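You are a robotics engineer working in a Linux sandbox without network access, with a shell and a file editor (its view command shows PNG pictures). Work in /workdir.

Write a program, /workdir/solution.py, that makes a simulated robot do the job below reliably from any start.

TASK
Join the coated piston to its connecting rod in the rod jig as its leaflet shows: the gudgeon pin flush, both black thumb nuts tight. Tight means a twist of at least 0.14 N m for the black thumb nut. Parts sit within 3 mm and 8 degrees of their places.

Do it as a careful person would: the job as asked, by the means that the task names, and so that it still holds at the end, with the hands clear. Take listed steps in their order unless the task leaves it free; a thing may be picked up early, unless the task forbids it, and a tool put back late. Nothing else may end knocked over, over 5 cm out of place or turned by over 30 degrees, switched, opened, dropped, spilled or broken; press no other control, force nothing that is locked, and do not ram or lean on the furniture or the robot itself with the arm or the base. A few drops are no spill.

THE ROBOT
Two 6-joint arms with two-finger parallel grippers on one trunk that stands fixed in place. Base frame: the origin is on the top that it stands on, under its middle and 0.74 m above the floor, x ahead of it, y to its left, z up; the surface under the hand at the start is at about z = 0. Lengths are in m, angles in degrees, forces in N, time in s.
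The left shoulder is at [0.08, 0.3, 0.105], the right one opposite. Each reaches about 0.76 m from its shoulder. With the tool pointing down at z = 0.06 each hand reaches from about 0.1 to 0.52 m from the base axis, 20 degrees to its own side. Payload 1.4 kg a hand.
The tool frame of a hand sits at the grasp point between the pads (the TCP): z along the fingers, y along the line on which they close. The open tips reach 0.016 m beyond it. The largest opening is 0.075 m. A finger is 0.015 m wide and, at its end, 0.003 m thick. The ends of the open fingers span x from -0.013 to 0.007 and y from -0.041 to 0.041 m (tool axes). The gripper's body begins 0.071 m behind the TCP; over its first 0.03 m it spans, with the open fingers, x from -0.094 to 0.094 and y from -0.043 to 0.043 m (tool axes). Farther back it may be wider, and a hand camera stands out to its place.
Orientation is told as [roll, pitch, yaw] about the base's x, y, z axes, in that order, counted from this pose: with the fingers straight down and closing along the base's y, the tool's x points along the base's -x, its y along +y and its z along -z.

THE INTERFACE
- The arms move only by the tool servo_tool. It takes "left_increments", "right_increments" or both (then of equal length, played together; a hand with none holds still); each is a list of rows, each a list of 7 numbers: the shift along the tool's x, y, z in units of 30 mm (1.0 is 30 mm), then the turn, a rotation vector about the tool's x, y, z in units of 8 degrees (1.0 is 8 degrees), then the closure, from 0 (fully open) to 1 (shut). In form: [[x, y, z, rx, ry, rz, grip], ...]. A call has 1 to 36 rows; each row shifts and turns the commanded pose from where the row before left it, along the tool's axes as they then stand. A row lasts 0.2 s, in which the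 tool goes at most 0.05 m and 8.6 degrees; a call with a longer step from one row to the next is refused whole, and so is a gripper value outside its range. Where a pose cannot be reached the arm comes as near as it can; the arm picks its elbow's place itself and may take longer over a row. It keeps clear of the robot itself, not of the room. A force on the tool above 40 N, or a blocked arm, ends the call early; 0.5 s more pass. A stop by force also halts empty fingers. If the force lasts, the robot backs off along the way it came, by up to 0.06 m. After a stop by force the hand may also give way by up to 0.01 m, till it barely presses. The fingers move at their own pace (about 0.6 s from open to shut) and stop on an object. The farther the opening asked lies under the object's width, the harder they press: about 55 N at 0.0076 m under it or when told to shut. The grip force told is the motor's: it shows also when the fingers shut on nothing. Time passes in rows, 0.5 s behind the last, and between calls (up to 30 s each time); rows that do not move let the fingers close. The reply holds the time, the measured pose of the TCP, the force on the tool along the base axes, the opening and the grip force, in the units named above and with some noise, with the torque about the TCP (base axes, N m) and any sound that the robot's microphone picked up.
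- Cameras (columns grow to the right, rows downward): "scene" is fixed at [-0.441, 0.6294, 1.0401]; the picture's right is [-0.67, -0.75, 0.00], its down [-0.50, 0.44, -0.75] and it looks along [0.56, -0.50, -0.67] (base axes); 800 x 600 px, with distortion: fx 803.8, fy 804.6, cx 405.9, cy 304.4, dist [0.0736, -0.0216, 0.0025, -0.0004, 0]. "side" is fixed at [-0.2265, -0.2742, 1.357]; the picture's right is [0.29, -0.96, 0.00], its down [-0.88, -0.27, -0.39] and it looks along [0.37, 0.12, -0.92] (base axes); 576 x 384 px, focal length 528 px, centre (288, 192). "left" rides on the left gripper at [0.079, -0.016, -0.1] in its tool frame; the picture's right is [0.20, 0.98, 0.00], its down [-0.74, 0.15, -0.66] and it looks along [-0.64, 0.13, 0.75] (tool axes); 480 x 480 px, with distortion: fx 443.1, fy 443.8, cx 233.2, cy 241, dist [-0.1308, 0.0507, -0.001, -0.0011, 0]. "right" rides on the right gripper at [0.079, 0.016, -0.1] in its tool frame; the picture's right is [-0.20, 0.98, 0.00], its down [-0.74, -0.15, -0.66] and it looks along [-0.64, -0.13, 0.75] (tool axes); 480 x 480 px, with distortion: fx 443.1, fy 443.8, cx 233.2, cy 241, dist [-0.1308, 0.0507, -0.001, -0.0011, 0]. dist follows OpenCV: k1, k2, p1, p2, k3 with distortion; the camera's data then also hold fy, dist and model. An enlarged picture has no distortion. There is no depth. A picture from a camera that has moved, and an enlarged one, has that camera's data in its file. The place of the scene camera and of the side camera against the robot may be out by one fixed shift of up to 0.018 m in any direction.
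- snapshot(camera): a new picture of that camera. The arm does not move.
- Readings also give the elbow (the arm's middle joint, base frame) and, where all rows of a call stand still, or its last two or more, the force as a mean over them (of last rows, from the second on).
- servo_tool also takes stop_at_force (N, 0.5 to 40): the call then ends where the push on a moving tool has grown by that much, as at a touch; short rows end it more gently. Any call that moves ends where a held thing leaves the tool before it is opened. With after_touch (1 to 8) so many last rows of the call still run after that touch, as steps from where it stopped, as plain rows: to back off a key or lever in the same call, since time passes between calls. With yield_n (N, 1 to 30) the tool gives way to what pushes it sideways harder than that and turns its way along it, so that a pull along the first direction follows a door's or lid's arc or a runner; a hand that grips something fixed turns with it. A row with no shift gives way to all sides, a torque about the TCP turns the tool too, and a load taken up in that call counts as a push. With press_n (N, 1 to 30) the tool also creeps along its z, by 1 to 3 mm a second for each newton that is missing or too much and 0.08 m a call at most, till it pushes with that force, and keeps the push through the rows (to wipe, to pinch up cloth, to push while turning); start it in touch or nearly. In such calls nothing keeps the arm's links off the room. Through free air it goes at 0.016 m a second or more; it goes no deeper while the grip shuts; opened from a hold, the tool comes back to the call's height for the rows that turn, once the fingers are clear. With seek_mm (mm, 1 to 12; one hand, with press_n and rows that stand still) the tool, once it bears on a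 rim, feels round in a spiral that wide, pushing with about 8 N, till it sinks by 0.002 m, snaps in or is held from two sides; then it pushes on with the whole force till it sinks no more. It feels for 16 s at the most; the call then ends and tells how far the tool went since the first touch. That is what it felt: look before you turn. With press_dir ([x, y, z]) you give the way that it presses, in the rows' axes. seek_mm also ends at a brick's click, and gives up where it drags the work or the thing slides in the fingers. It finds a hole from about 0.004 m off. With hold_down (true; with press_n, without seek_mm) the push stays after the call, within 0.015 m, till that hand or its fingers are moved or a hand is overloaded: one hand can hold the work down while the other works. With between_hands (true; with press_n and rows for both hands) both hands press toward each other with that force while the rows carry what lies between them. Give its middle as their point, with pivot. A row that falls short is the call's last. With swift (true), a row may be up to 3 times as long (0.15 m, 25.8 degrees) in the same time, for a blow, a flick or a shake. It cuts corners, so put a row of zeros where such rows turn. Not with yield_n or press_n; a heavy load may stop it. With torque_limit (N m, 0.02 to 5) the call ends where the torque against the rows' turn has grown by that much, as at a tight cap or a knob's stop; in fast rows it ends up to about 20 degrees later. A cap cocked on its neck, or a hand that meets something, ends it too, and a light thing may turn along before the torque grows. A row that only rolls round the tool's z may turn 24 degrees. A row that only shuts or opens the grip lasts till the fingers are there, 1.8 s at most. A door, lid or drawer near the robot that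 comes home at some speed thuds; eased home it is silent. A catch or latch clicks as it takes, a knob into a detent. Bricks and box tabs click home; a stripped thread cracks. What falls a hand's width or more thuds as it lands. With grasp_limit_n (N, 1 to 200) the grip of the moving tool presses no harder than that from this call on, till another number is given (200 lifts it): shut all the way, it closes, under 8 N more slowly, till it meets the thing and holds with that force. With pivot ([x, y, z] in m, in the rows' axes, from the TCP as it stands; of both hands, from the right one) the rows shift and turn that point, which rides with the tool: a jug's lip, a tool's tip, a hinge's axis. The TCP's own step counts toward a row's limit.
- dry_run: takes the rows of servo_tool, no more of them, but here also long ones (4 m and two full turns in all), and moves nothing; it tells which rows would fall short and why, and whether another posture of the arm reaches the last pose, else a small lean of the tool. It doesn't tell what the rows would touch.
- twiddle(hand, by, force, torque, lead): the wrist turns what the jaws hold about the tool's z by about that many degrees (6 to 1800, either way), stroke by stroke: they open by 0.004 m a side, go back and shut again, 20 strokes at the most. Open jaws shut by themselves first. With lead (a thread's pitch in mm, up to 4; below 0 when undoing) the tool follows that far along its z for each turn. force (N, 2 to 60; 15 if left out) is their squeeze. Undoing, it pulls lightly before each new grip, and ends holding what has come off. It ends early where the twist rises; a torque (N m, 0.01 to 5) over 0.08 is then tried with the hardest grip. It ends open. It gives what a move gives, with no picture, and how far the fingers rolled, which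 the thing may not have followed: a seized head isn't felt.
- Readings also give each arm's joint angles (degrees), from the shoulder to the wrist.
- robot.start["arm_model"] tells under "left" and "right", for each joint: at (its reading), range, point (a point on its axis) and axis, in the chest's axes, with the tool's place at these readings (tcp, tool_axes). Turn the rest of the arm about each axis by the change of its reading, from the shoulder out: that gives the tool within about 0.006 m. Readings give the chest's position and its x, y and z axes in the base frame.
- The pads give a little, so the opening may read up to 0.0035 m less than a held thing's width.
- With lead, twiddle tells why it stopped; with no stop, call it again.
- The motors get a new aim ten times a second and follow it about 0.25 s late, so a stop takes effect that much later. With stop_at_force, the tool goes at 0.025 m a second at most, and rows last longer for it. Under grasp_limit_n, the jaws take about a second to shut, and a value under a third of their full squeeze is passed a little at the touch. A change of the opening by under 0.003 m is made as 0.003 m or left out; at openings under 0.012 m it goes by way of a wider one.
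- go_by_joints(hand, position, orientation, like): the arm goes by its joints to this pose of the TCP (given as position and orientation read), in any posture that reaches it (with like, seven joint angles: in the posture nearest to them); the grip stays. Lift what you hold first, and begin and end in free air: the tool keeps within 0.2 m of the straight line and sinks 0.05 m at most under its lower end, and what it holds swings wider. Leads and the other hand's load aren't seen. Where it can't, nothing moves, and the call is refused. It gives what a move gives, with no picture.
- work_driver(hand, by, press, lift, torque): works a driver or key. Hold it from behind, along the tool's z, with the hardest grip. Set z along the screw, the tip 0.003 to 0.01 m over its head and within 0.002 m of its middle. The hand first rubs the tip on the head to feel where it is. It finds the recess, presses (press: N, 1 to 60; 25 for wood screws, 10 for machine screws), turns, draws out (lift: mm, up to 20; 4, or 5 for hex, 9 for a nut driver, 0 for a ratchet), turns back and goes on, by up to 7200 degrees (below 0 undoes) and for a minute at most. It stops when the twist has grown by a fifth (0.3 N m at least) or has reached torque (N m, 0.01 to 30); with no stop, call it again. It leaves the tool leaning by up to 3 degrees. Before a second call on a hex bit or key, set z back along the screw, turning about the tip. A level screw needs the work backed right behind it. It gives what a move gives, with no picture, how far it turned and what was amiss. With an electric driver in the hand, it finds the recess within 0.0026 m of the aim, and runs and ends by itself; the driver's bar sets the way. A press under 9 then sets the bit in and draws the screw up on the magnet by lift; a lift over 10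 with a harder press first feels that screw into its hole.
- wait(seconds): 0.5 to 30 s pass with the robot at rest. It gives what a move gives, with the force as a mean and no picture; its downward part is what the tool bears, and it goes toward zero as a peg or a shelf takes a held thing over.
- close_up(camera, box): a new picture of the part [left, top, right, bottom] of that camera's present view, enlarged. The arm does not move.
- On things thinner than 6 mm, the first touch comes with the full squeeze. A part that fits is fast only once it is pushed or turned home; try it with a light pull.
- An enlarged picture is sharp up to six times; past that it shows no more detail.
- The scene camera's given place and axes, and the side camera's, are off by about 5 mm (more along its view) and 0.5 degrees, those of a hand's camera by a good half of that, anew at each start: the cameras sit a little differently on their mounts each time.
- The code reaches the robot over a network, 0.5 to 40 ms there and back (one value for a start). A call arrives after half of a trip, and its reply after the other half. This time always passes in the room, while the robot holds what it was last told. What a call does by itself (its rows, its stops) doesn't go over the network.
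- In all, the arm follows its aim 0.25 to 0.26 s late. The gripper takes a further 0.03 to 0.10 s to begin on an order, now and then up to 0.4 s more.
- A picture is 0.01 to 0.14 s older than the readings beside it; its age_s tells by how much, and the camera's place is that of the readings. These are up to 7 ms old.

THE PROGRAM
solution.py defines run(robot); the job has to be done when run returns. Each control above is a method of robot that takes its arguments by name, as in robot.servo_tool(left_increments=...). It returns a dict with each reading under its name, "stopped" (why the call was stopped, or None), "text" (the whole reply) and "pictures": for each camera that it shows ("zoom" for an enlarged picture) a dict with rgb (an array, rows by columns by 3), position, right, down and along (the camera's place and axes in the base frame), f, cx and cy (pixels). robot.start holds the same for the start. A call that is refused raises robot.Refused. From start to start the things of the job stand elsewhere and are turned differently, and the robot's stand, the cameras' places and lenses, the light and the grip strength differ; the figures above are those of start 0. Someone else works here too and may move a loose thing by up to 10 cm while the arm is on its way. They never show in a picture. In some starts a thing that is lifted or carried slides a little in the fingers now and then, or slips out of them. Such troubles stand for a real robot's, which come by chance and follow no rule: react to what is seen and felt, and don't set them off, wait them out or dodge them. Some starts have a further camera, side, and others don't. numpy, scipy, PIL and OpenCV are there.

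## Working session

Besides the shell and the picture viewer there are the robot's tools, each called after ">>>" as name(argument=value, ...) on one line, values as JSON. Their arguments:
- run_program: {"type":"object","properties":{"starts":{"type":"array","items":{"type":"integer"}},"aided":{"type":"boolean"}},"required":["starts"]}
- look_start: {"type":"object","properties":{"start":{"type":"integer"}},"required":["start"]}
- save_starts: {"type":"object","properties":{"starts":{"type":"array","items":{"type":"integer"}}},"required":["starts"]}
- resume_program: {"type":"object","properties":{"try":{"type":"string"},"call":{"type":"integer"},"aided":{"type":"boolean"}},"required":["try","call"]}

Start 0 reads:
time_s: 0.0
left_position: [0.3984, 0.294, 0.1143]
left_orientation: [-0.6, 0.6, 0.2]
left_force: [0.5, -0.5, -0.4]
left_moment: [-0.04, 0.01, 0.01]
left_grip_width: 0.075
left_grasp_force: 0.1
left_joint angles: [0.6, 25.4, 0.0, 76.0, 79.3, 89.4, 0.8]
left_elbow: [0.1931, 0.299, 0.3439]
right_position: [0.3979, -0.295, 0.1221]
right_orientation: [0.5, 1.2, -0.2]
right_force: [-0.5, 1.1, -0.2]
right_moment: [0.01, -0.03, -0.02]
right_grip_width: 0.075
right_grasp_force: 0.1
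right_joint angles: [0.5, 25.9, 0.0, 73.6, 81.7, 89.5, 0.7]
right_elbow: [0.195, -0.2991, 0.343]
chest position: [-0.0001, 0.0001, 0.1051]
chest axes: [[1.0, 0.0, 0.0], [0.0, 1.0, 0.0], [0.0, 0.0, 1.0]]
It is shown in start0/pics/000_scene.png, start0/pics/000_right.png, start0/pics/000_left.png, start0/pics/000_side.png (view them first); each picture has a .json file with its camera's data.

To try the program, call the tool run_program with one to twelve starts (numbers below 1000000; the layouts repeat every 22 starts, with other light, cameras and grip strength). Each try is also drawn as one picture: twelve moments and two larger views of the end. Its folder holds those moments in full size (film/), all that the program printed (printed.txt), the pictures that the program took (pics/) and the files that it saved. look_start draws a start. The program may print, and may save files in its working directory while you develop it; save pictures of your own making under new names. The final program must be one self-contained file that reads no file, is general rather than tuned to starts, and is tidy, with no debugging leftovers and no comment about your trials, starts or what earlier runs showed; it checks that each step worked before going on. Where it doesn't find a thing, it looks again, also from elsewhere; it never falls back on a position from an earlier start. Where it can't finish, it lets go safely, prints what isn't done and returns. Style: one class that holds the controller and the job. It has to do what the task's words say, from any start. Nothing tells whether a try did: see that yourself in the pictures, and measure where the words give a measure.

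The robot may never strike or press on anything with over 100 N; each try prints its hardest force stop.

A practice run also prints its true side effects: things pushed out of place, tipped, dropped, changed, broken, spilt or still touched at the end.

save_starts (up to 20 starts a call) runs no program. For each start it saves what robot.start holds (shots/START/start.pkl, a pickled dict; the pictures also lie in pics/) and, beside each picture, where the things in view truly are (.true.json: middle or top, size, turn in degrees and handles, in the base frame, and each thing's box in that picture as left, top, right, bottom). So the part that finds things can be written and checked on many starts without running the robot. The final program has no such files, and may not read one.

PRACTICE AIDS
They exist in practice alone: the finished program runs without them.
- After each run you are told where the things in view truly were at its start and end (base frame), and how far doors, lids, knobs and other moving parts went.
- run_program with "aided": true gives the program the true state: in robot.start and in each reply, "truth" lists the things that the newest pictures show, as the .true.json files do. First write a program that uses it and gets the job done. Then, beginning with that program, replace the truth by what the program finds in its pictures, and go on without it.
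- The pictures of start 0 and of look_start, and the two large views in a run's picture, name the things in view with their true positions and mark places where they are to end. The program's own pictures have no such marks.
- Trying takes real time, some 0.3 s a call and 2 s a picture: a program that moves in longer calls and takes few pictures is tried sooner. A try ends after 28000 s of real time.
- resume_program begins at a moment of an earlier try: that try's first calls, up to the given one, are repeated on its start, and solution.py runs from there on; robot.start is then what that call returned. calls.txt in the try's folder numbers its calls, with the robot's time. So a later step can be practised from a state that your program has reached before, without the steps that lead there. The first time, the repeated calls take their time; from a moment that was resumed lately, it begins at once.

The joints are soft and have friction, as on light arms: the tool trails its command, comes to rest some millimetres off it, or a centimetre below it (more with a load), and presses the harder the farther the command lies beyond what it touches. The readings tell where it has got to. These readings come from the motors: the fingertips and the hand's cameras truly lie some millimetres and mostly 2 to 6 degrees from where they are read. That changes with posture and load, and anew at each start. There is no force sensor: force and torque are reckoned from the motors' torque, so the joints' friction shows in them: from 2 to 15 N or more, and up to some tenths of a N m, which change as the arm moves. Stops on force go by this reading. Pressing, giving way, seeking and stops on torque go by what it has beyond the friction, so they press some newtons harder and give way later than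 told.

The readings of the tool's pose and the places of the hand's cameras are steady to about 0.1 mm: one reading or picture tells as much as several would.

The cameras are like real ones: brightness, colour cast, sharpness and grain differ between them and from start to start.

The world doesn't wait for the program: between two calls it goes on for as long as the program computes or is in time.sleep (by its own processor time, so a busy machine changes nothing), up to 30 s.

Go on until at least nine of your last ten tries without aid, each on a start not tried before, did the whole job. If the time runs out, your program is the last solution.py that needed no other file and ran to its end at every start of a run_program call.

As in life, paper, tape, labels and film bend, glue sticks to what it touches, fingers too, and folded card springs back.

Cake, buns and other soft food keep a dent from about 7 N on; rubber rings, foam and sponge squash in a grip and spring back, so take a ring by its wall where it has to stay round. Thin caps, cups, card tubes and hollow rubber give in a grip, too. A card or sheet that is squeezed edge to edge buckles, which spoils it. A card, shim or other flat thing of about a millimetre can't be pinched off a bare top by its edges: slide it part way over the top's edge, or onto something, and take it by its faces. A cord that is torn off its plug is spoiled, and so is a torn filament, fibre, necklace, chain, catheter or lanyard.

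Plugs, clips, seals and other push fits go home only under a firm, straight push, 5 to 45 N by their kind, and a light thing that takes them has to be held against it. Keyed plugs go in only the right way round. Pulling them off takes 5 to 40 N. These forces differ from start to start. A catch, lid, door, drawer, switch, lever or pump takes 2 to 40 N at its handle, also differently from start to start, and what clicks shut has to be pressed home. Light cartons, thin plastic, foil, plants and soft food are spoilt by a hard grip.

```bash
cd /workdir; ls -laR . | head -50; for f in start0/pics/*.json; do echo $f; cat $f; echo; done; nproc; python3 -c "import sys, numpy, scipy, cv2; print(sys.version, numpy.__version__, scipy.__version__, cv2.__version__)"
```

```text
.:
total 16
drwxr-xr-x  4 agent agent 4096 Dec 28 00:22 .
drwxr-xr-x 22 root  root  4096 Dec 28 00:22 ..
drwxr-xr-x  2 agent agent 4096 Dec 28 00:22 pics
drwxr-xr-x  3 agent agent 4096 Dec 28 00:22 start0

./pics:
total 8
drwxr-xr-x 2 agent agent 4096 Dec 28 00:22 .
drwxr-xr-x 4 agent agent 4096 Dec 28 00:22 ..

./start0:
total 12
drwxr-xr-x 3 agent agent 4096 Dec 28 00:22 .
drwxr-xr-x 4 agent agent 4096 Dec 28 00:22 ..
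drwxr-xr-x 2 agent agent 4096 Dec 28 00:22 pics

./start0/pics:
total 1636
drwxr-xr-x 2 agent agent   4096 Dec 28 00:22 .
drwxr-xr-x 3 agent agent   4096 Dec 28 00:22 ..
-rw-r--r-- 1 agent agent    277 Jan  1  1970 000_left.json
-rw-r--r-- 1 agent agent 247274 Jan  1  1970 000_left.png
-rw-r--r-- 1 agent agent    279 Jan  1  1970 000_right.json
-rw-r--r-- 1 agent agent 300854 Jan  1  1970 000_right.png
-rw-r--r-- 1 agent agent    278 Jan  1  1970 000_scene.json
-rw-r--r-- 1 agent agent 770582 Jan  1  1970 000_scene.png
-rw-r--r-- 1 agent agent    195 Jan  1  1970 000_side.json
-rw-r--r-- 1 agent agent 322077 Jan  1  1970 000_side.png
start0/pics/000_left.json
{"position": [0.3211, 0.2794, 0.2164], "right": [-0.2052, 0.9787, -0.0072], "down": [0.7447, 0.1609, 0.6476], "along": [0.635, 0.1276, -0.7619], "f": 443.1, "cx": 233.2, "cy": 241.0, "fy": 443.8, "dist": [-0.1308, 0.0507, -0.001, -0.0011, 0], "model": "radial", "age_s": 0.027}
start0/pics/000_right.json
{"position": [0.3207, -0.2793, 0.2236], "right": [0.2075, 0.9782, 0.0047], "down": [0.7505, -0.1623, 0.6408], "along": [0.6276, -0.1294, -0.7678], "f": 443.1, "cx": 233.2, "cy": 241.0, "fy": 443.8, "dist": [-0.1308, 0.0507, -0.001, -0.0011, 0], "model": "radial", "age_s": 0.037}
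start0/pics/000_scene.json
{"position": [-0.441, 0.6294, 1.0401], "right": [-0.6668, -0.7453, 0.0], "down": [-0.4964, 0.4442, -0.7459], "along": [0.5558, -0.4973, -0.6661], "f": 803.8, "cx": 405.9, "cy": 304.4, "fy": 804.6, "dist": [0.0736, -0.0216, 0.0025, -0.0004, 0], "model": "radial", "age_s": 0.086}
start0/pics/000_side.json
{"position": [-0.2265, -0.2742, 1.357], "right": [0.2945, -0.9557, 0.0], "down": [-0.8792, -0.2709, -0.3919], "along": [0.3745, 0.1154, -0.92], "f": 527.5, "cx": 288.0, "cy": 192.0, "age_s": 0.1}
2
3.13.15 (main, Aug  5 2026, 12:25:43) [GCC 15.3.0] 2.3.5 1.16.1 4.12.0
```

View /workdir/start0/pics/000_scene.png

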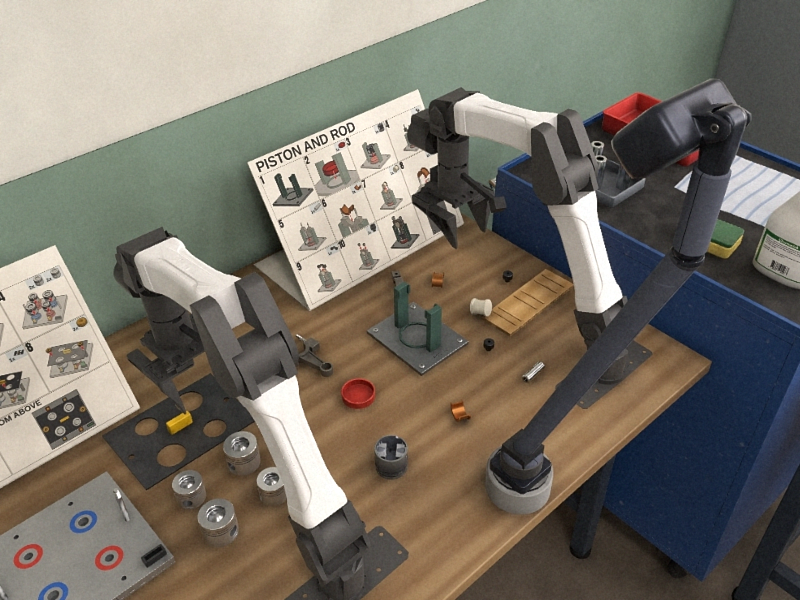

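View /workdir/start0/pics/000_right.png

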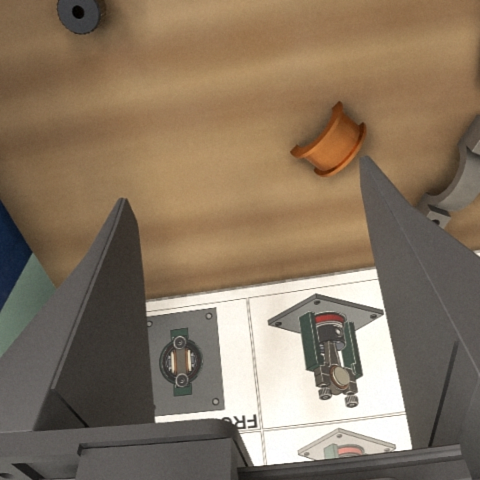

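View /workdir/start0/pics/000_left.png

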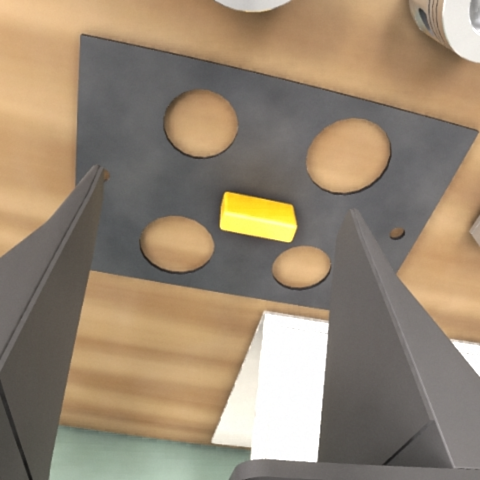

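View /workdir/start0/pics/000_side.png

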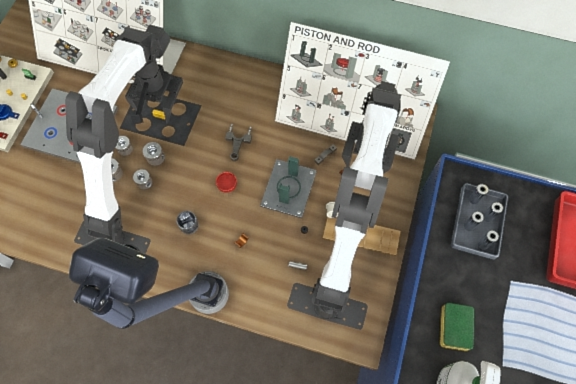

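>>> look_start(start=0)

```text
time_s: 0.0
left_position: [0.3984, 0.294, 0.1143]
left_orientation: [-0.6, 0.6, 0.2]
left_force: [0.5, -0.5, -0.4]
left_moment: [-0.04, 0.01, 0.01]
left_grip_width: 0.075
left_grasp_force: 0.1
left_joint angles: [0.6, 25.4, 0.0, 76.0, 79.3, 89.4, 0.8]
left_elbow: [0.1931, 0.299, 0.3439]
right_position: [0.3979, -0.295, 0.1221]
right_orientation: [0.5, 1.2, -0.2]
right_force: [-0.5, 1.1, -0.2]
right_moment: [0.01, -0.03, -0.02]
right_grip_width: 0.075
right_grasp_force: 0.1
right_joint angles: [0.5, 25.9, 0.0, 73.6, 81.7, 89.5, 0.7]
right_elbow: [0.195, -0.2991, 0.343]
chest position: [-0.0001, 0.0001, 0.1051]
chest axes: [[1.0, 0.0, 0.0], [0.0, 1.0, 0.0], [0.0, 0.0, 1.0]]
pictures: runs/001_start0/pics/000_scene.png, runs/001_start0/pics/000_right.png, runs/001_start0/pics/000_left.png, runs/001_start0/pics/000_side.png
```

>>> save_starts(starts=[0,1,2,3,4,5,6,7,8,9,10,11,12,13,14,15,16,17,18,19])

```text
shots/0: start.pkl, 
shots/1: start.pkl, 
shots/2: start.pkl, 
shots/3: start.pkl, 
shots/4: start.pkl, 
shots/5: start.pkl, 
shots/6: start.pkl, 
shots/7: start.pkl, 
shots/8: start.pkl, 
shots/9: start.pkl, 
shots/10: start.pkl, 
shots/11: start.pkl, 
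shots/12: start.pkl, 
shots/13: start.pkl, 
shots/14: start.pkl, 
shots/15: start.pkl, 
shots/16: start.pkl, 
shots/17: start.pkl, 
shots/18: start.pkl, 
shots/19: start.pkl, 
```

```bash
cd /workdir; ls -R shots/0 runs; for f in shots/0/pics/*.true.json; do echo $f; cat $f; echo; done; python3 -c "
import pickle
d=pickle.load(open('shots/0/start.pkl','rb'))
for k,v in d.items():
    if k=='pictures':
        for c,p in v.items(): print(c,{a:(b if a!='rgb' else b.shape) for a,b in p.items()})
    else: print(k,v)
"
```

```text
runs:
001_start0

runs/001_start0:
pics

runs/001_start0/pics:
000_left.json
000_left.png
000_right.json
000_right.png
000_scene.json
000_scene.png
000_side.json
000_side.png

shots/0:
pics
start.pkl

shots/0/pics:
000_left.json
000_left.png
000_right.json
000_right.png
000_scene.json
000_scene.png
000_side.json
000_side.png
shots/0/pics/*.true.json

stopped None
text time_s: 0.0
left_position: [0.3984, 0.294, 0.1143]
left_orientation: [-0.6, 0.6, 0.2]
left_force: [0.5, -0.5, -0.4]
left_moment: [-0.04, 0.01, 0.01]
left_grip_width: 0.075
left_grasp_force: 0.1
left_joint angles: [0.6, 25.4, 0.0, 76.0, 79.3, 89.4, 0.8]
left_elbow: [0.1931, 0.299, 0.3439]
right_position: [0.3979, -0.295, 0.1221]
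right_orientation: [0.5, 1.2, -0.2]
right_force: [-0.5, 1.1, -0.2]
right_moment: [0.01, -0.03, -0.02]
right_grip_width: 0.075
right_grasp_force: 0.1
right_joint angles: [0.5, 25.9, 0.0, 73.6, 81.7, 89.5, 0.7]
right_elbow: [0.195, -0.2991, 0.343]
chest position: [-0.0001, 0.0001, 0.1051]
chest axes: [[1.0, 0.0, 0.0], [0.0, 1.0, 0.0], [0.0, 0.0, 1.0]]
time_s 0.0
left_position [0.3984, 0.294, 0.1143]
left_orientation [-0.6, 0.6, 0.2]
left_force [0.5, -0.5, -0.4]
left_moment [-0.04, 0.01, 0.01]
left_grip_width 0.075
left_grasp_force 0.1
left_joint angles [0.6, 25.4, 0.0, 76.0, 79.3, 89.4, 0.8]
left_elbow [0.1931, 0.299, 0.3439]
right_position [0.3979, -0.295, 0.1221]
right_orientation [0.5, 1.2, -0.2]
right_force [-0.5, 1.1, -0.2]
right_moment [0.01, -0.03, -0.02]
right_grip_width 0.075
right_grasp_force 0.1
right_joint angles [0.5, 25.9, 0.0, 73.6, 81.7, 89.5, 0.7]
right_elbow [0.195, -0.2991, 0.343]
chest position [-0.0001, 0.0001, 0.1051]
chest axes [[1.0, 0.0, 0.0], [0.0, 1.0, 0.0], [0.0, 0.0, 1.0]]
scene {'position': array([-0.441 ,  0.6294,  1.0401]), 'right': array([-0.6668, -0.7453,  0.    ]), 'down': array([-0.4964,  0.4442, -0.7459]), 'along': array([ 0.5558, -0.4973, -0.6661]), 'f': 803.8, 'cx': 405.9, 'cy': 304.4, 'fy': 804.6, 'dist': array([ 0.0736, -0.0216,  0.0025, -0.0004,  0.    ]), 'model': 'radial', 'age_s': 0.086, 'rgb': (600, 800, 3)}
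right {'position': array([ 0.3207, -0.2793,  0.2236]), 'right': array([0.2075, 0.9782, 0.0047]), 'down': array([ 0.7505, -0.1623,  0.6408]), 'along': array([ 0.6276, -0.1294, -0.7678]), 'f': 443.1, 'cx': 233.2, 'cy': 241.0, 'fy': 443.8, 'dist': array([-0.1308,  0.0507, -0.001 , -0.0011,  0.    ]), 'model': 'radial', 'age_s': 0.037, 'rgb': (480, 480, 3)}
left {'position': array([0.3211, 0.2794, 0.2164]), 'right': array([-0.2052,  0.9787, -0.0072]), 'down': array([0.7447, 0.1609, 0.6476]), 'along': array([ 0.635 ,  0.1276, -0.7619]), 'f': 443.1, 'cx': 233.2, 'cy': 241.0, 'fy': 443.8, 'dist': array([-0.1308,  0.0507, -0.001 , -0.0011,  0.    ]), 'model': 'radial', 'age_s': 0.027, 'rgb': (480, 480, 3)}
side {'position': array([-0.2265, -0.2742,  1.357 ]), 'right': array([ 0.2945, -0.9557,  0.    ]), 'down': array([-0.8792, -0.2709, -0.3919]), 'along': array([ 0.3745,  0.1154, -0.92  ]), 'f': 527.5, 'cx': 288.0, 'cy': 192.0, 'age_s': 0.1, 'rgb': (384, 576, 3)}
arm_model {'left': {'at': [0.63, 25.37, 0.0, 76.02, 79.25, 89.43, 0.79], 'range': [[-148.0, 173.0], [-88.0, 118.0], [0.0, 0.0], [2.0, 175.0], [-88.0, 88.0], [2.0, 178.0], [-118.0, 118.0]], 'point': [[0.06, 0.3, -0.0409], [0.08, 0.2998, 0.0], [0.08, 0.2998, 0.0], [0.1931, 0.2985, 0.2386], [0.4451, 0.2957, 0.249], [0.4838, 0.2953, 0.1746], [0.4439, 0.2954, 0.1398]], 'axis': [[0.0, 0.0, -1.0], [0.011, 0.9999, 0.0], [0.0, 0.0, 0.0], [0.011, 0.9999, 0.0], [0.011, 0.9999, 0.0], [0.9999, -0.011, -0.0111], [0.0112, 0.0098, 0.9999]], 'slides': [False, False, False, False, False, False, False], 'tcp': [0.3984, 0.294, 0.0093], 'tool_axes': [[-0.9999, -0.0028, 0.0112], [-0.0029, 0.9999, -0.0098], [-0.0112, -0.0098, -0.9999]]}, 'right': {'at': [0.49, 25.88, 0.0, 73.61, 81.68, 89.48, 0.73], 'range': [[-148.0, 173.0], [-88.0, 118.0],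 [0.0, 0.0], [2.0, 175.0], [-88.0, 88.0], [2.0, 178.0], [-118.0, 118.0]], 'point': [[0.06, -0.3, -0.0409], [0.08, -0.2998, 0.0], [0.08, -0.2998, 0.0], [0.1952, -0.2988, 0.2376], [0.4467, -0.2967, 0.2564], [0.4847, -0.2964, 0.1816], [0.4445, -0.2964, 0.1471]], 'axis': [[0.0, 0.0, 1.0], [-0.0085, 1.0, 0.0], [0.0, 0.0, 0.0], [-0.0085, 1.0, 0.0], [-0.0085, 1.0, 0.0], [-0.9998, -0.0085, 0.0203], [-0.0204, 0.0088, -0.9998]], 'slides': [False, False, False, False, False, False, False], 'tcp': [0.3979, -0.2951, 0.017], 'tool_axes': [[-0.9998, 0.0043, 0.0204], [0.0045, 1.0, 0.0087], [-0.0204, 0.0088, -0.9998]]}}cat: 'shots/0/pics/*.true.json': No such file or directory
```

View /workdir/runs/001_start0/pics/000_scene.png

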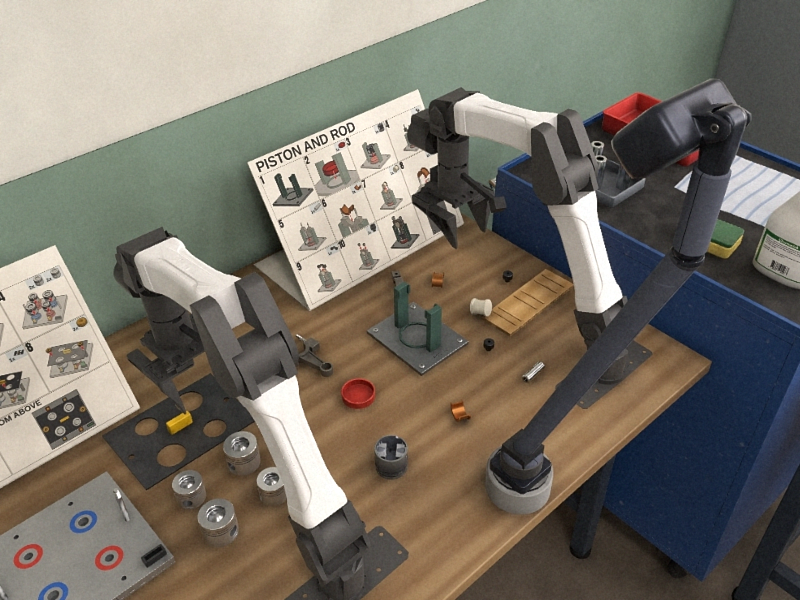

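```bash
cd /workdir; find . -name "*true*" | head; for i in $(seq 0 19); do echo $i $(ls shots/$i/pics | grep png); done
cat > solution.py <<'EOF'
import numpy as np
def run(robot):
    print(robot.start.keys())
    print(robot.start.get('truth'))
    print([a for a in dir(robot) if not a.startswith('_')])
    r = robot.servo_tool(right_increments=[[0,-1.5,-0.3,0,0,0,0]]*5+[[1,0,0,0,0,0,0]]*4)
    print(r['text']); print(r.keys()); print(r.get('truth'))
    r = robot.snapshot(camera='scene')
    print(r['text']); print(r.get('truth'))
    for box in ([240,85,470,315],[250,130,370,250],[330,90,450,210],[270,200,390,320],[350,160,470,280]):
        r = robot.close_up(camera='scene', box=box)
        print(r['text'])
    for box in ([270,15,455,165],[275,20,365,100],[355,35,455,115],[270,75,370,160],[350,90,440,165]):
        r = robot.close_up(camera='side', box=box)
EOF
```

```text
0 000_left.png 000_right.png 000_scene.png 000_side.png
1 000_left.png 000_right.png 000_scene.png 000_side.png
2 000_left.png 000_right.png 000_scene.png 000_side.png
3 000_left.png 000_right.png 000_scene.png 000_side.png
4 000_left.png 000_right.png 000_scene.png 000_side.png
5 000_left.png 000_right.png 000_scene.png 000_side.png
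6 000_left.png 000_right.png 000_scene.png 000_side.png
7 000_left.png 000_right.png 000_scene.png 000_side.png
8 000_left.png 000_right.png 000_scene.png 000_side.png
9 000_left.png 000_right.png 000_scene.png 000_side.png
10 000_left.png 000_right.png 000_scene.png 000_side.png
11 000_left.png 000_right.png 000_scene.png 000_side.png
12 000_left.png 000_right.png 000_scene.png 000_side.png
13 000_left.png 000_right.png 000_scene.png 000_side.png
14 000_left.png 000_right.png 000_scene.png 000_side.png
15 000_left.png 000_right.png 000_scene.png 000_side.png
16 000_left.png 000_right.png 000_scene.png 000_side.png
17 000_left.png 000_right.png 000_scene.png 000_side.png
18 000_left.png 000_right.png 000_scene.png 000_side.png
19 000_left.png 000_right.png 000_scene.png 000_side.png
```

>>> run_program(starts=[0], aided=true)

```text
start 0: the program ran to its end; ended at 1 s after 12 calls; force stops 0; side effects: none; picture: runs/003_start0/film.png
truly, at the start (base frame, m): 
truly, at the end (base frame, m): 
dict_keys(['stopped', 'text', 'time_s', 'left_position', 'left_orientation', 'left_force', 'left_moment', 'left_grip_width', 'left_grasp_force', 'left_joint angles', 'left_elbow', 'right_position', 'right_orientation', 'right_force', 'right_moment', 'right_grip_width', 'right_grasp_force', 'right_joint angles', 'right_elbow', 'chest position', 'chest axes', 'truth', 'pictures', 'arm_model'])
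[]
['Refused', 'start']
time_s: 1.1
left_position: [0.3985, 0.2936, 0.1142]
left_orientation: [-0.6, 0.6, 0.1]
left_force: [1.0, -0.1, -0.4]
left_moment: [0.02, 0.03, 0.03]
left_grip_width: 0.075
left_grasp_force: 0.1
left_joint angles: [0.7, 25.4, 0.0, 76.0, 79.2, 89.4, 0.8]
left_elbow: [0.1931, 0.2979, 0.344]
right_position: [0.3945, -0.4102, 0.1433]
right_orientation: [0.2, 0.2, -1.6]
right_force: [-7.1, 2.7, -2.1]
right_moment: [-0.03, -0.07, -0.04]
right_grip_width: 0.075
right_grasp_force: 0.1
right_joint angles: [-16.5, 28.9, 0.0, 64.1, 87.2, 89.8, -14.8]
right_elbow: [0.2021, -0.3419, 0.336]
right hand out of reach, approached as far as the arm can: row 3 (row 3: joint 4 at its end (1 is at the shoulder); short by 0.022 m and 0.0 degrees)
right joints allow a turn about the tool's z of: [140.0, -100.0]
chest position: [-0.0001, 0.0001, 0.1051]
chest axes: [[1.0, 0.0, 0.0], [0.0, 1.0, 0.0], [0.0, 0.0, 1.0]]
dict_keys(['stopped', 'text', 'time_s', 'left_position', 'left_orientation', 'left_force', 'left_moment', 'left_grip_width', 'left_grasp_force', 'left_joint angles', 'left_elbow', 'right_position', 'right_orientation', 'right_force', 'right_moment', 'right_grip_width', 'right_grasp_force', 'right_joint angles', 'right_elbow', 'right hand out of reach, approached as far as the arm can', "right joints allow a turn about the tool's z of", 'chest position', 'chest axes', 'truth', 'pictures'])
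[]
taken
[]
2.63 times; it has an f, cx and cy of its own
5.03 times; it has an f, cx and cy of its own
5.04 times; it has an f, cx and cy of its own
5.02 times; it has an f, cx and cy of its own
5.02 times; it has an f, cx and cy of its own
```

```bash
cd /workdir; ls -R runs/003_start0; cat runs/003_start0/calls.txt
```

```text
runs/003_start0:
calls.txt
film
film.png
pics
printed.txt
solution.py

runs/003_start0/film:
00_0s.png
01_0s.png
02_0s.png
03_1s.png
04_1s.png
05_1s.png
06_1s.png
07_1s.png
08_1s.png
09_1s.png
10_1s.png
11_1s.png

runs/003_start0/pics:
000_left.json
000_left.png
000_right.json
000_right.png
000_scene.json
000_scene.png
000_side.json
000_side.png
002_scene.json
002_scene.png
003_zoom.json
003_zoom.png
004_zoom.json
004_zoom.png
005_zoom.json
005_zoom.png
006_zoom.json
006_zoom.png
007_zoom.json
007_zoom.png
008_zoom.json
008_zoom.png
009_zoom.json
009_zoom.png
010_zoom.json
010_zoom.png
011_zoom.json
011_zoom.png
012_zoom.json
012_zoom.png
1 1.1 s servo_tool
2 1.1 s snapshot
3 1.2 s close_up
4 1.2 s close_up
5 1.2 s close_up
6 1.3 s close_up
7 1.3 s close_up
8 1.3 s close_up
9 1.3 s close_up
10 1.4 s close_up
11 1.4 s close_up
12 1.4 s close_up
```

View /workdir/runs/003_start0/film.png

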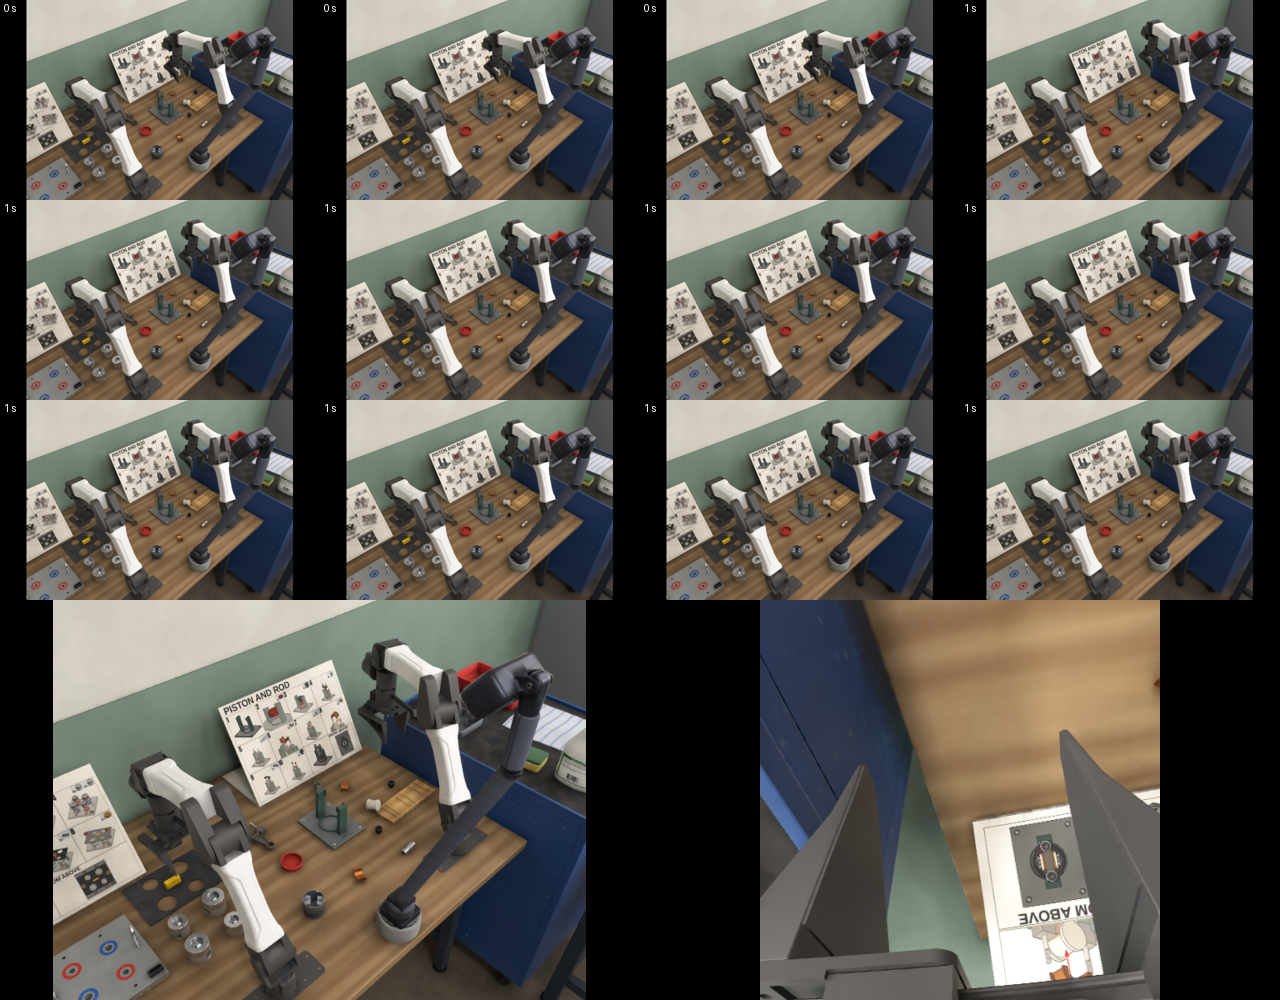

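View /workdir/runs/003_start0/pics/003_zoom.png

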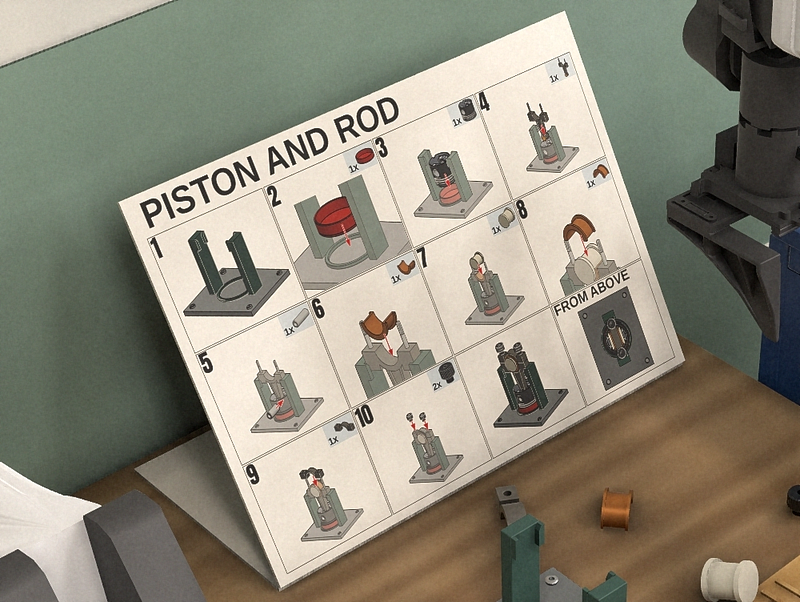

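View /workdir/runs/003_start0/pics/004_zoom.png

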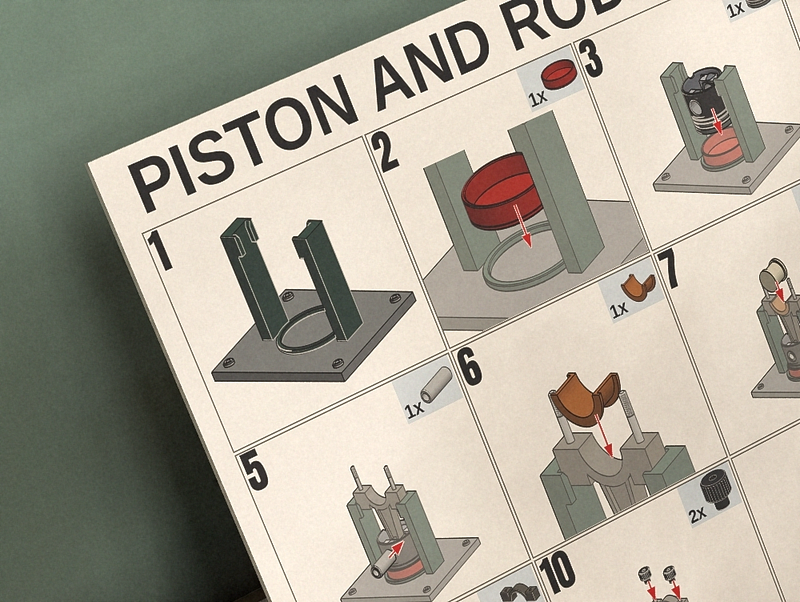

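View /workdir/runs/003_start0/pics/005_zoom.png

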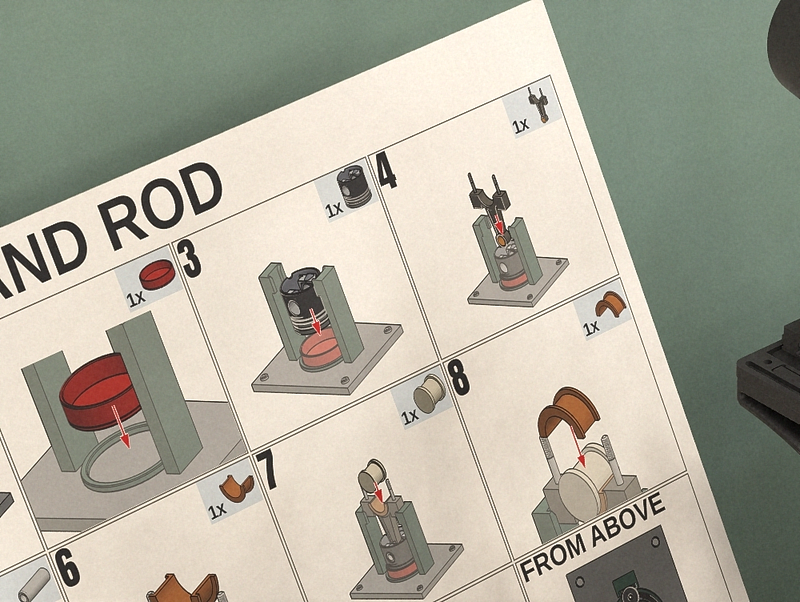

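View /workdir/runs/003_start0/pics/006_zoom.png

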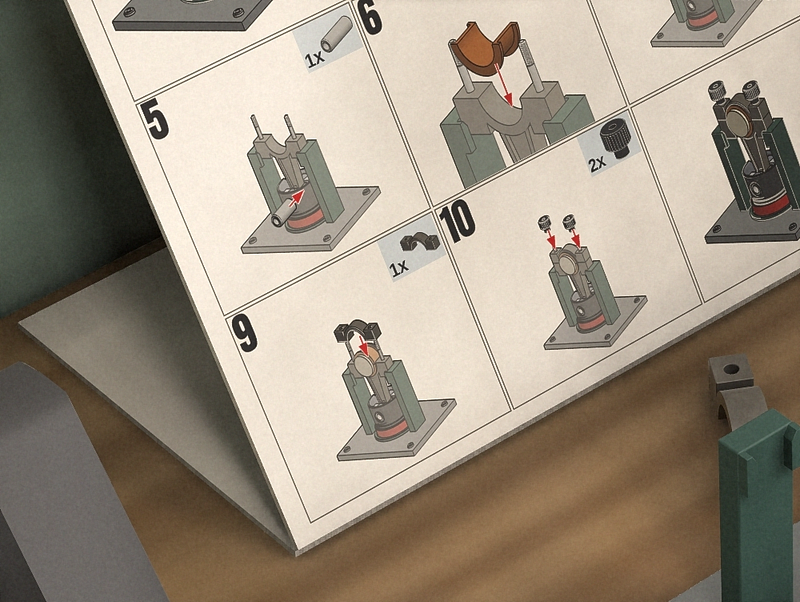

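View /workdir/runs/003_start0/pics/007_zoom.png

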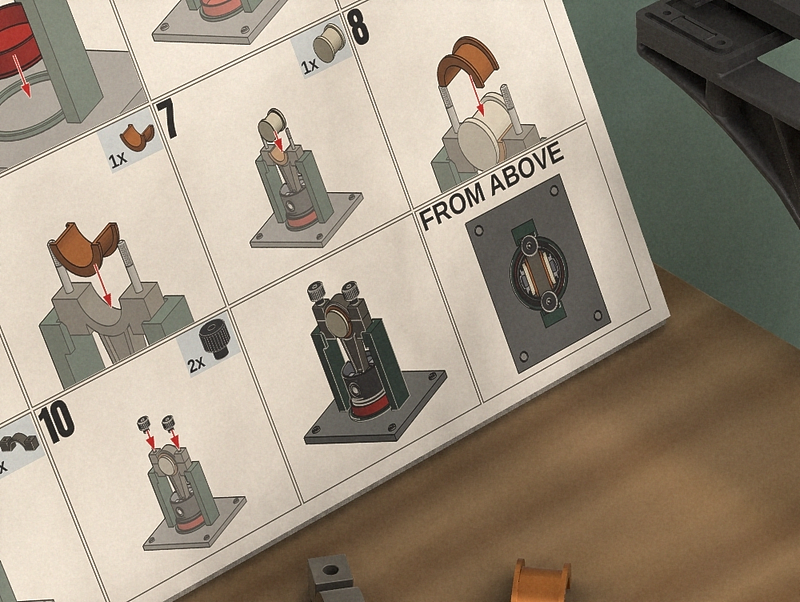

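```bash
cd /workdir; mkdir -p view; python3 -c "
from PIL import Image
for k,ids in enumerate([range(0,6),range(6,12),range(12,18),range(18,20)]):
    W=Image.new('RGB',(1600,1800))
    for n,i in enumerate(ids):
        W.paste(Image.open(f'shots/{i}/pics/000_scene.png'),((n%2)*800,(n//2)*600))
    W.save(f'view/scenes{k}.png')
for k,ids in enumerate([range(0,12),range(12,20)]):
    W=Image.new('RGB',(576*3,384*4))
    for n,i in enumerate(ids):
        W.paste(Image.open(f'shots/{i}/pics/000_side.png'),((n%3)*576,(n//3)*384))
    W.save(f'view/sides{k}.png')
import pickle
for i in range(20):
    d=pickle.load(open(f'shots/{i}/start.pkl','rb'))
    print(i,d['left_position'],d['right_position'],d['chest position'],[ (c,p['position'],p['along'],p['f'],p['rgb'].shape) for c,p in d['pictures'].items() if c in('scene','side')])
"
```

```text
0 [0.3984, 0.294, 0.1143] [0.3979, -0.295, 0.1221] [-0.0001, 0.0001, 0.1051] [('scene', array([-0.441 ,  0.6294,  1.0401]), array([ 0.5558, -0.4973, -0.6661]), 803.8, (600, 800, 3)), ('side', array([-0.2265, -0.2742,  1.357 ]), array([ 0.3745,  0.1154, -0.92  ]), 527.5, (384, 576, 3))]
1 [0.3981, 0.2943, 0.109] [0.3976, -0.295, 0.1224] [0.0001, -0.0001, 0.105] [('scene', array([-0.149 ,  0.3618,  0.8545]), array([ 0.4065, -0.4476, -0.7965]), 729.8, (600, 800, 3)), ('side', array([-0.2485, -0.1933,  1.2688]), array([ 0.379 ,  0.1249, -0.9169]), 527.5, (384, 576, 3))]
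2 [0.3972, 0.2948, 0.1061] [0.3977, -0.2945, 0.1231] [-0.0001, -0.0002, 0.105] [('scene', array([-0.106 ,  0.2993,  0.8732]), array([ 0.4572, -0.524 , -0.7186]), 803.8, (600, 800, 3)), ('side', array([0.6168, 0.0504, 1.0252]), array([-0.2731, -0.2724, -0.9226]), 457.6, (384, 576, 3))]
3 [0.3978, 0.294, 0.1145] [0.3976, -0.295, 0.1223] [-0.0, -0.0001, 0.1051] [('scene', array([-0.2001, -0.6009,  0.7715]), array([ 0.5314,  0.5607, -0.6349]), 774.0, (600, 800, 3)), ('side', array([0.0794, 0.2015, 1.06  ]), array([ 0.2121, -0.3047, -0.9285]), 527.5, (384, 576, 3))]
4 [0.3968, 0.2944, 0.1143] [0.3976, -0.2948, 0.1219] [0.0, -0.0, 0.1049] [('scene', array([-0.1369,  0.4038,  0.9011]), array([ 0.3382, -0.5293, -0.7781]), 779.4, (600, 800, 3)), ('side', array([-0.2191,  0.0488,  1.3678]), array([ 0.3095, -0.0656, -0.9486]), 527.5, (384, 576, 3))]
5 [0.3982, 0.2943, 0.1147] [0.3974, -0.2952, 0.122] [-0.0001, 0.0001, 0.1052] [('scene', array([-0.1509, -0.8094,  1.1829]), array([ 0.31  ,  0.4835, -0.8186]), 803.8, (600, 800, 3)), ('side', array([ 0.5571, -0.4239,  1.3651]), array([-0.1892,  0.2054, -0.9602]), 527.5, (384, 576, 3))]
6 [0.3971, 0.2948, 0.1147] [0.3978, -0.2952, 0.1222] [-0.0001, -0.0002, 0.1051] [('scene', array([-0.4736,  0.526 ,  1.004 ]), array([ 0.5526, -0.5002, -0.6666]), 803.8, (600, 800, 3)), ('side', array([0.0032, 0.0988, 1.002 ]), array([ 0.2784, -0.1563, -0.9477]), 470.6, (384, 576, 3))]
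7 [0.3974, 0.2944, 0.1132] [0.3983, -0.2946, 0.1219] [0.0001, 0.0001, 0.1052] [('scene', array([-0.2307,  0.6596,  0.985 ]), array([ 0.4484, -0.5626, -0.6946]), 803.8, (600, 800, 3)), ('side', array([0.0957, 0.057 , 0.9909]), array([ 0.2136, -0.0602, -0.9751]), 492.8, (384, 576, 3))]
8 [0.3977, 0.2941, 0.1142] [0.3982, -0.2955, 0.1218] [0.0001, 0.0, 0.105] [('scene', array([-0.1968,  0.4712,  0.6349]), array([ 0.5784, -0.5737, -0.58  ]), 754.8, (600, 800, 3)), ('side', array([-0.0445, -0.0459,  0.9374]), array([ 3.902e-01,  6.000e-04, -9.207e-01]), 527.5, (384, 576, 3))]
9 [0.3969, 0.2938, 0.1141] [0.3978, -0.2952, 0.1218] [-0.0001, 0.0001, 0.1052] [('scene', array([-0.2787,  0.4876,  0.6411]), array([ 0.6435, -0.5644, -0.5171]), 803.8, (600, 800, 3)), ('side', array([-0.0512, -0.0557,  1.0244]), array([ 0.2998, -0.001 , -0.954 ]), 477.0, (384, 576, 3))]
10 [0.3975, 0.2943, 0.1142] [0.3986, -0.2948, 0.1216] [-0.0001, -0.0, 0.1051] [('scene', array([-0.0461,  0.3617,  0.8609]), array([ 0.3421, -0.4693, -0.8141]), 803.8, (600, 800, 3)), ('side', array([ 0.4053, -0.0411,  1.3825]), array([-0.1173, -0.0039, -0.9931]), 527.5, (384, 576, 3))]
11 [0.3979, 0.2943, 0.1145] [0.3976, -0.2954, 0.1222] [0.0001, 0.0, 0.105] [('scene', array([-0.1357,  0.4341,  0.8091]), array([ 0.3826, -0.5423, -0.748 ]), 781.2, (600, 800, 3)), ('side', array([-0.2716, -0.0683,  1.27  ]), array([ 0.3814,  0.0502, -0.9231]), 527.5, (384, 576, 3))]
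12 [0.3981, 0.2942, 0.1138] [0.3983, -0.2948, 0.1219] [0.0001, -0.0001, 0.1049] [('scene', array([-0.2868,  0.6027,  0.6638]), array([ 0.5155, -0.698 , -0.4971]), 723.9, (600, 800, 3)), ('side', array([-0.0162,  0.2072,  1.0565]), array([ 0.226 , -0.3172, -0.921 ]), 527.5, (384, 576, 3))]
13 [0.3978, 0.2946, 0.1194] [0.3977, -0.295, 0.1257] [0.0, -0.0001, 0.1051] [('scene', array([-0.1374,  0.4474,  0.814 ]), array([ 0.4181, -0.548 , -0.7245]), 803.8, (600, 800, 3)), ('side', array([-0.1395,  0.0662,  1.3455]), array([ 0.2801, -0.0657, -0.9577]), 527.5, (384, 576, 3))]
14 [0.3976, 0.2949, 0.1149] [0.3973, -0.2948, 0.1217] [-0.0002, 0.0002, 0.105] [('scene', array([-0.2587,  0.4951,  0.7415]), array([ 0.5395, -0.5926, -0.5981]), 772.8, (600, 800, 3)), ('side', array([0.0874, 0.1026, 1.0761]), array([ 0.2029, -0.2273, -0.9524]), 527.5, (384, 576, 3))]
15 [0.3989, 0.2944, 0.1214] [0.3975, -0.2951, 0.1222] [-0.0, -0.0002, 0.1051] [('scene', array([-0.1412,  0.4512,  0.7426]), array([ 0.4396, -0.6588, -0.6106]), 803.8, (600, 800, 3)), ('side', array([ 0.2338, -0.0455,  1.448 ]), array([ 0.0556, -0.1266, -0.9904]), 527.5, (384, 576, 3))]
16 [0.398, 0.2944, 0.114] [0.3982, -0.2954, 0.1223] [0.0001, 0.0001, 0.1051] [('scene', array([0.0871, 0.5172, 0.7946]), array([ 0.1957, -0.6591, -0.7261]), 670.9, (600, 800, 3)), ('side', array([ 0.3899, -0.1982,  1.4168]), array([-0.0979, -0.0154, -0.9951]), 527.5, (384, 576, 3))]
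17 [0.3974, 0.2938, 0.1102] [0.3984, -0.2948, 0.1215] [-0.0002, -0.0, 0.105] [('scene', array([-0.2366,  0.4004,  0.7795]), array([ 0.5117, -0.5142, -0.6883]), 773.5, (600, 800, 3)), ('side', array([ 0.0261, -0.1223,  1.0247]), array([ 0.264 ,  0.0616, -0.9626]), 527.5, (384, 576, 3))]
18 [0.3975, 0.2943, 0.1136] [0.3987, -0.2944, 0.1218] [0.0, -0.0, 0.105] [('scene', array([-0.1914,  0.4827,  0.8085]), array([ 0.4007, -0.6388, -0.6568]), 803.8, (600, 800, 3)), ('side', array([0.5577, 0.0422, 1.0614]), array([-0.3059, -0.1919, -0.9325]), 455.6, (384, 576, 3))]
19 [0.3969, 0.2951, 0.105] [0.3987, -0.2948, 0.1216] [-0.0, -0.0001, 0.105] [('scene', array([-0.054 ,  0.4118,  0.8501]), array([ 0.3286, -0.5363, -0.7775]), 803.8, (600, 800, 3)), ('side', array([-0.209 , -0.051 ,  1.2946]), array([ 0.3916, -0.0226, -0.9199]), 527.5, (384, 576, 3))]
```

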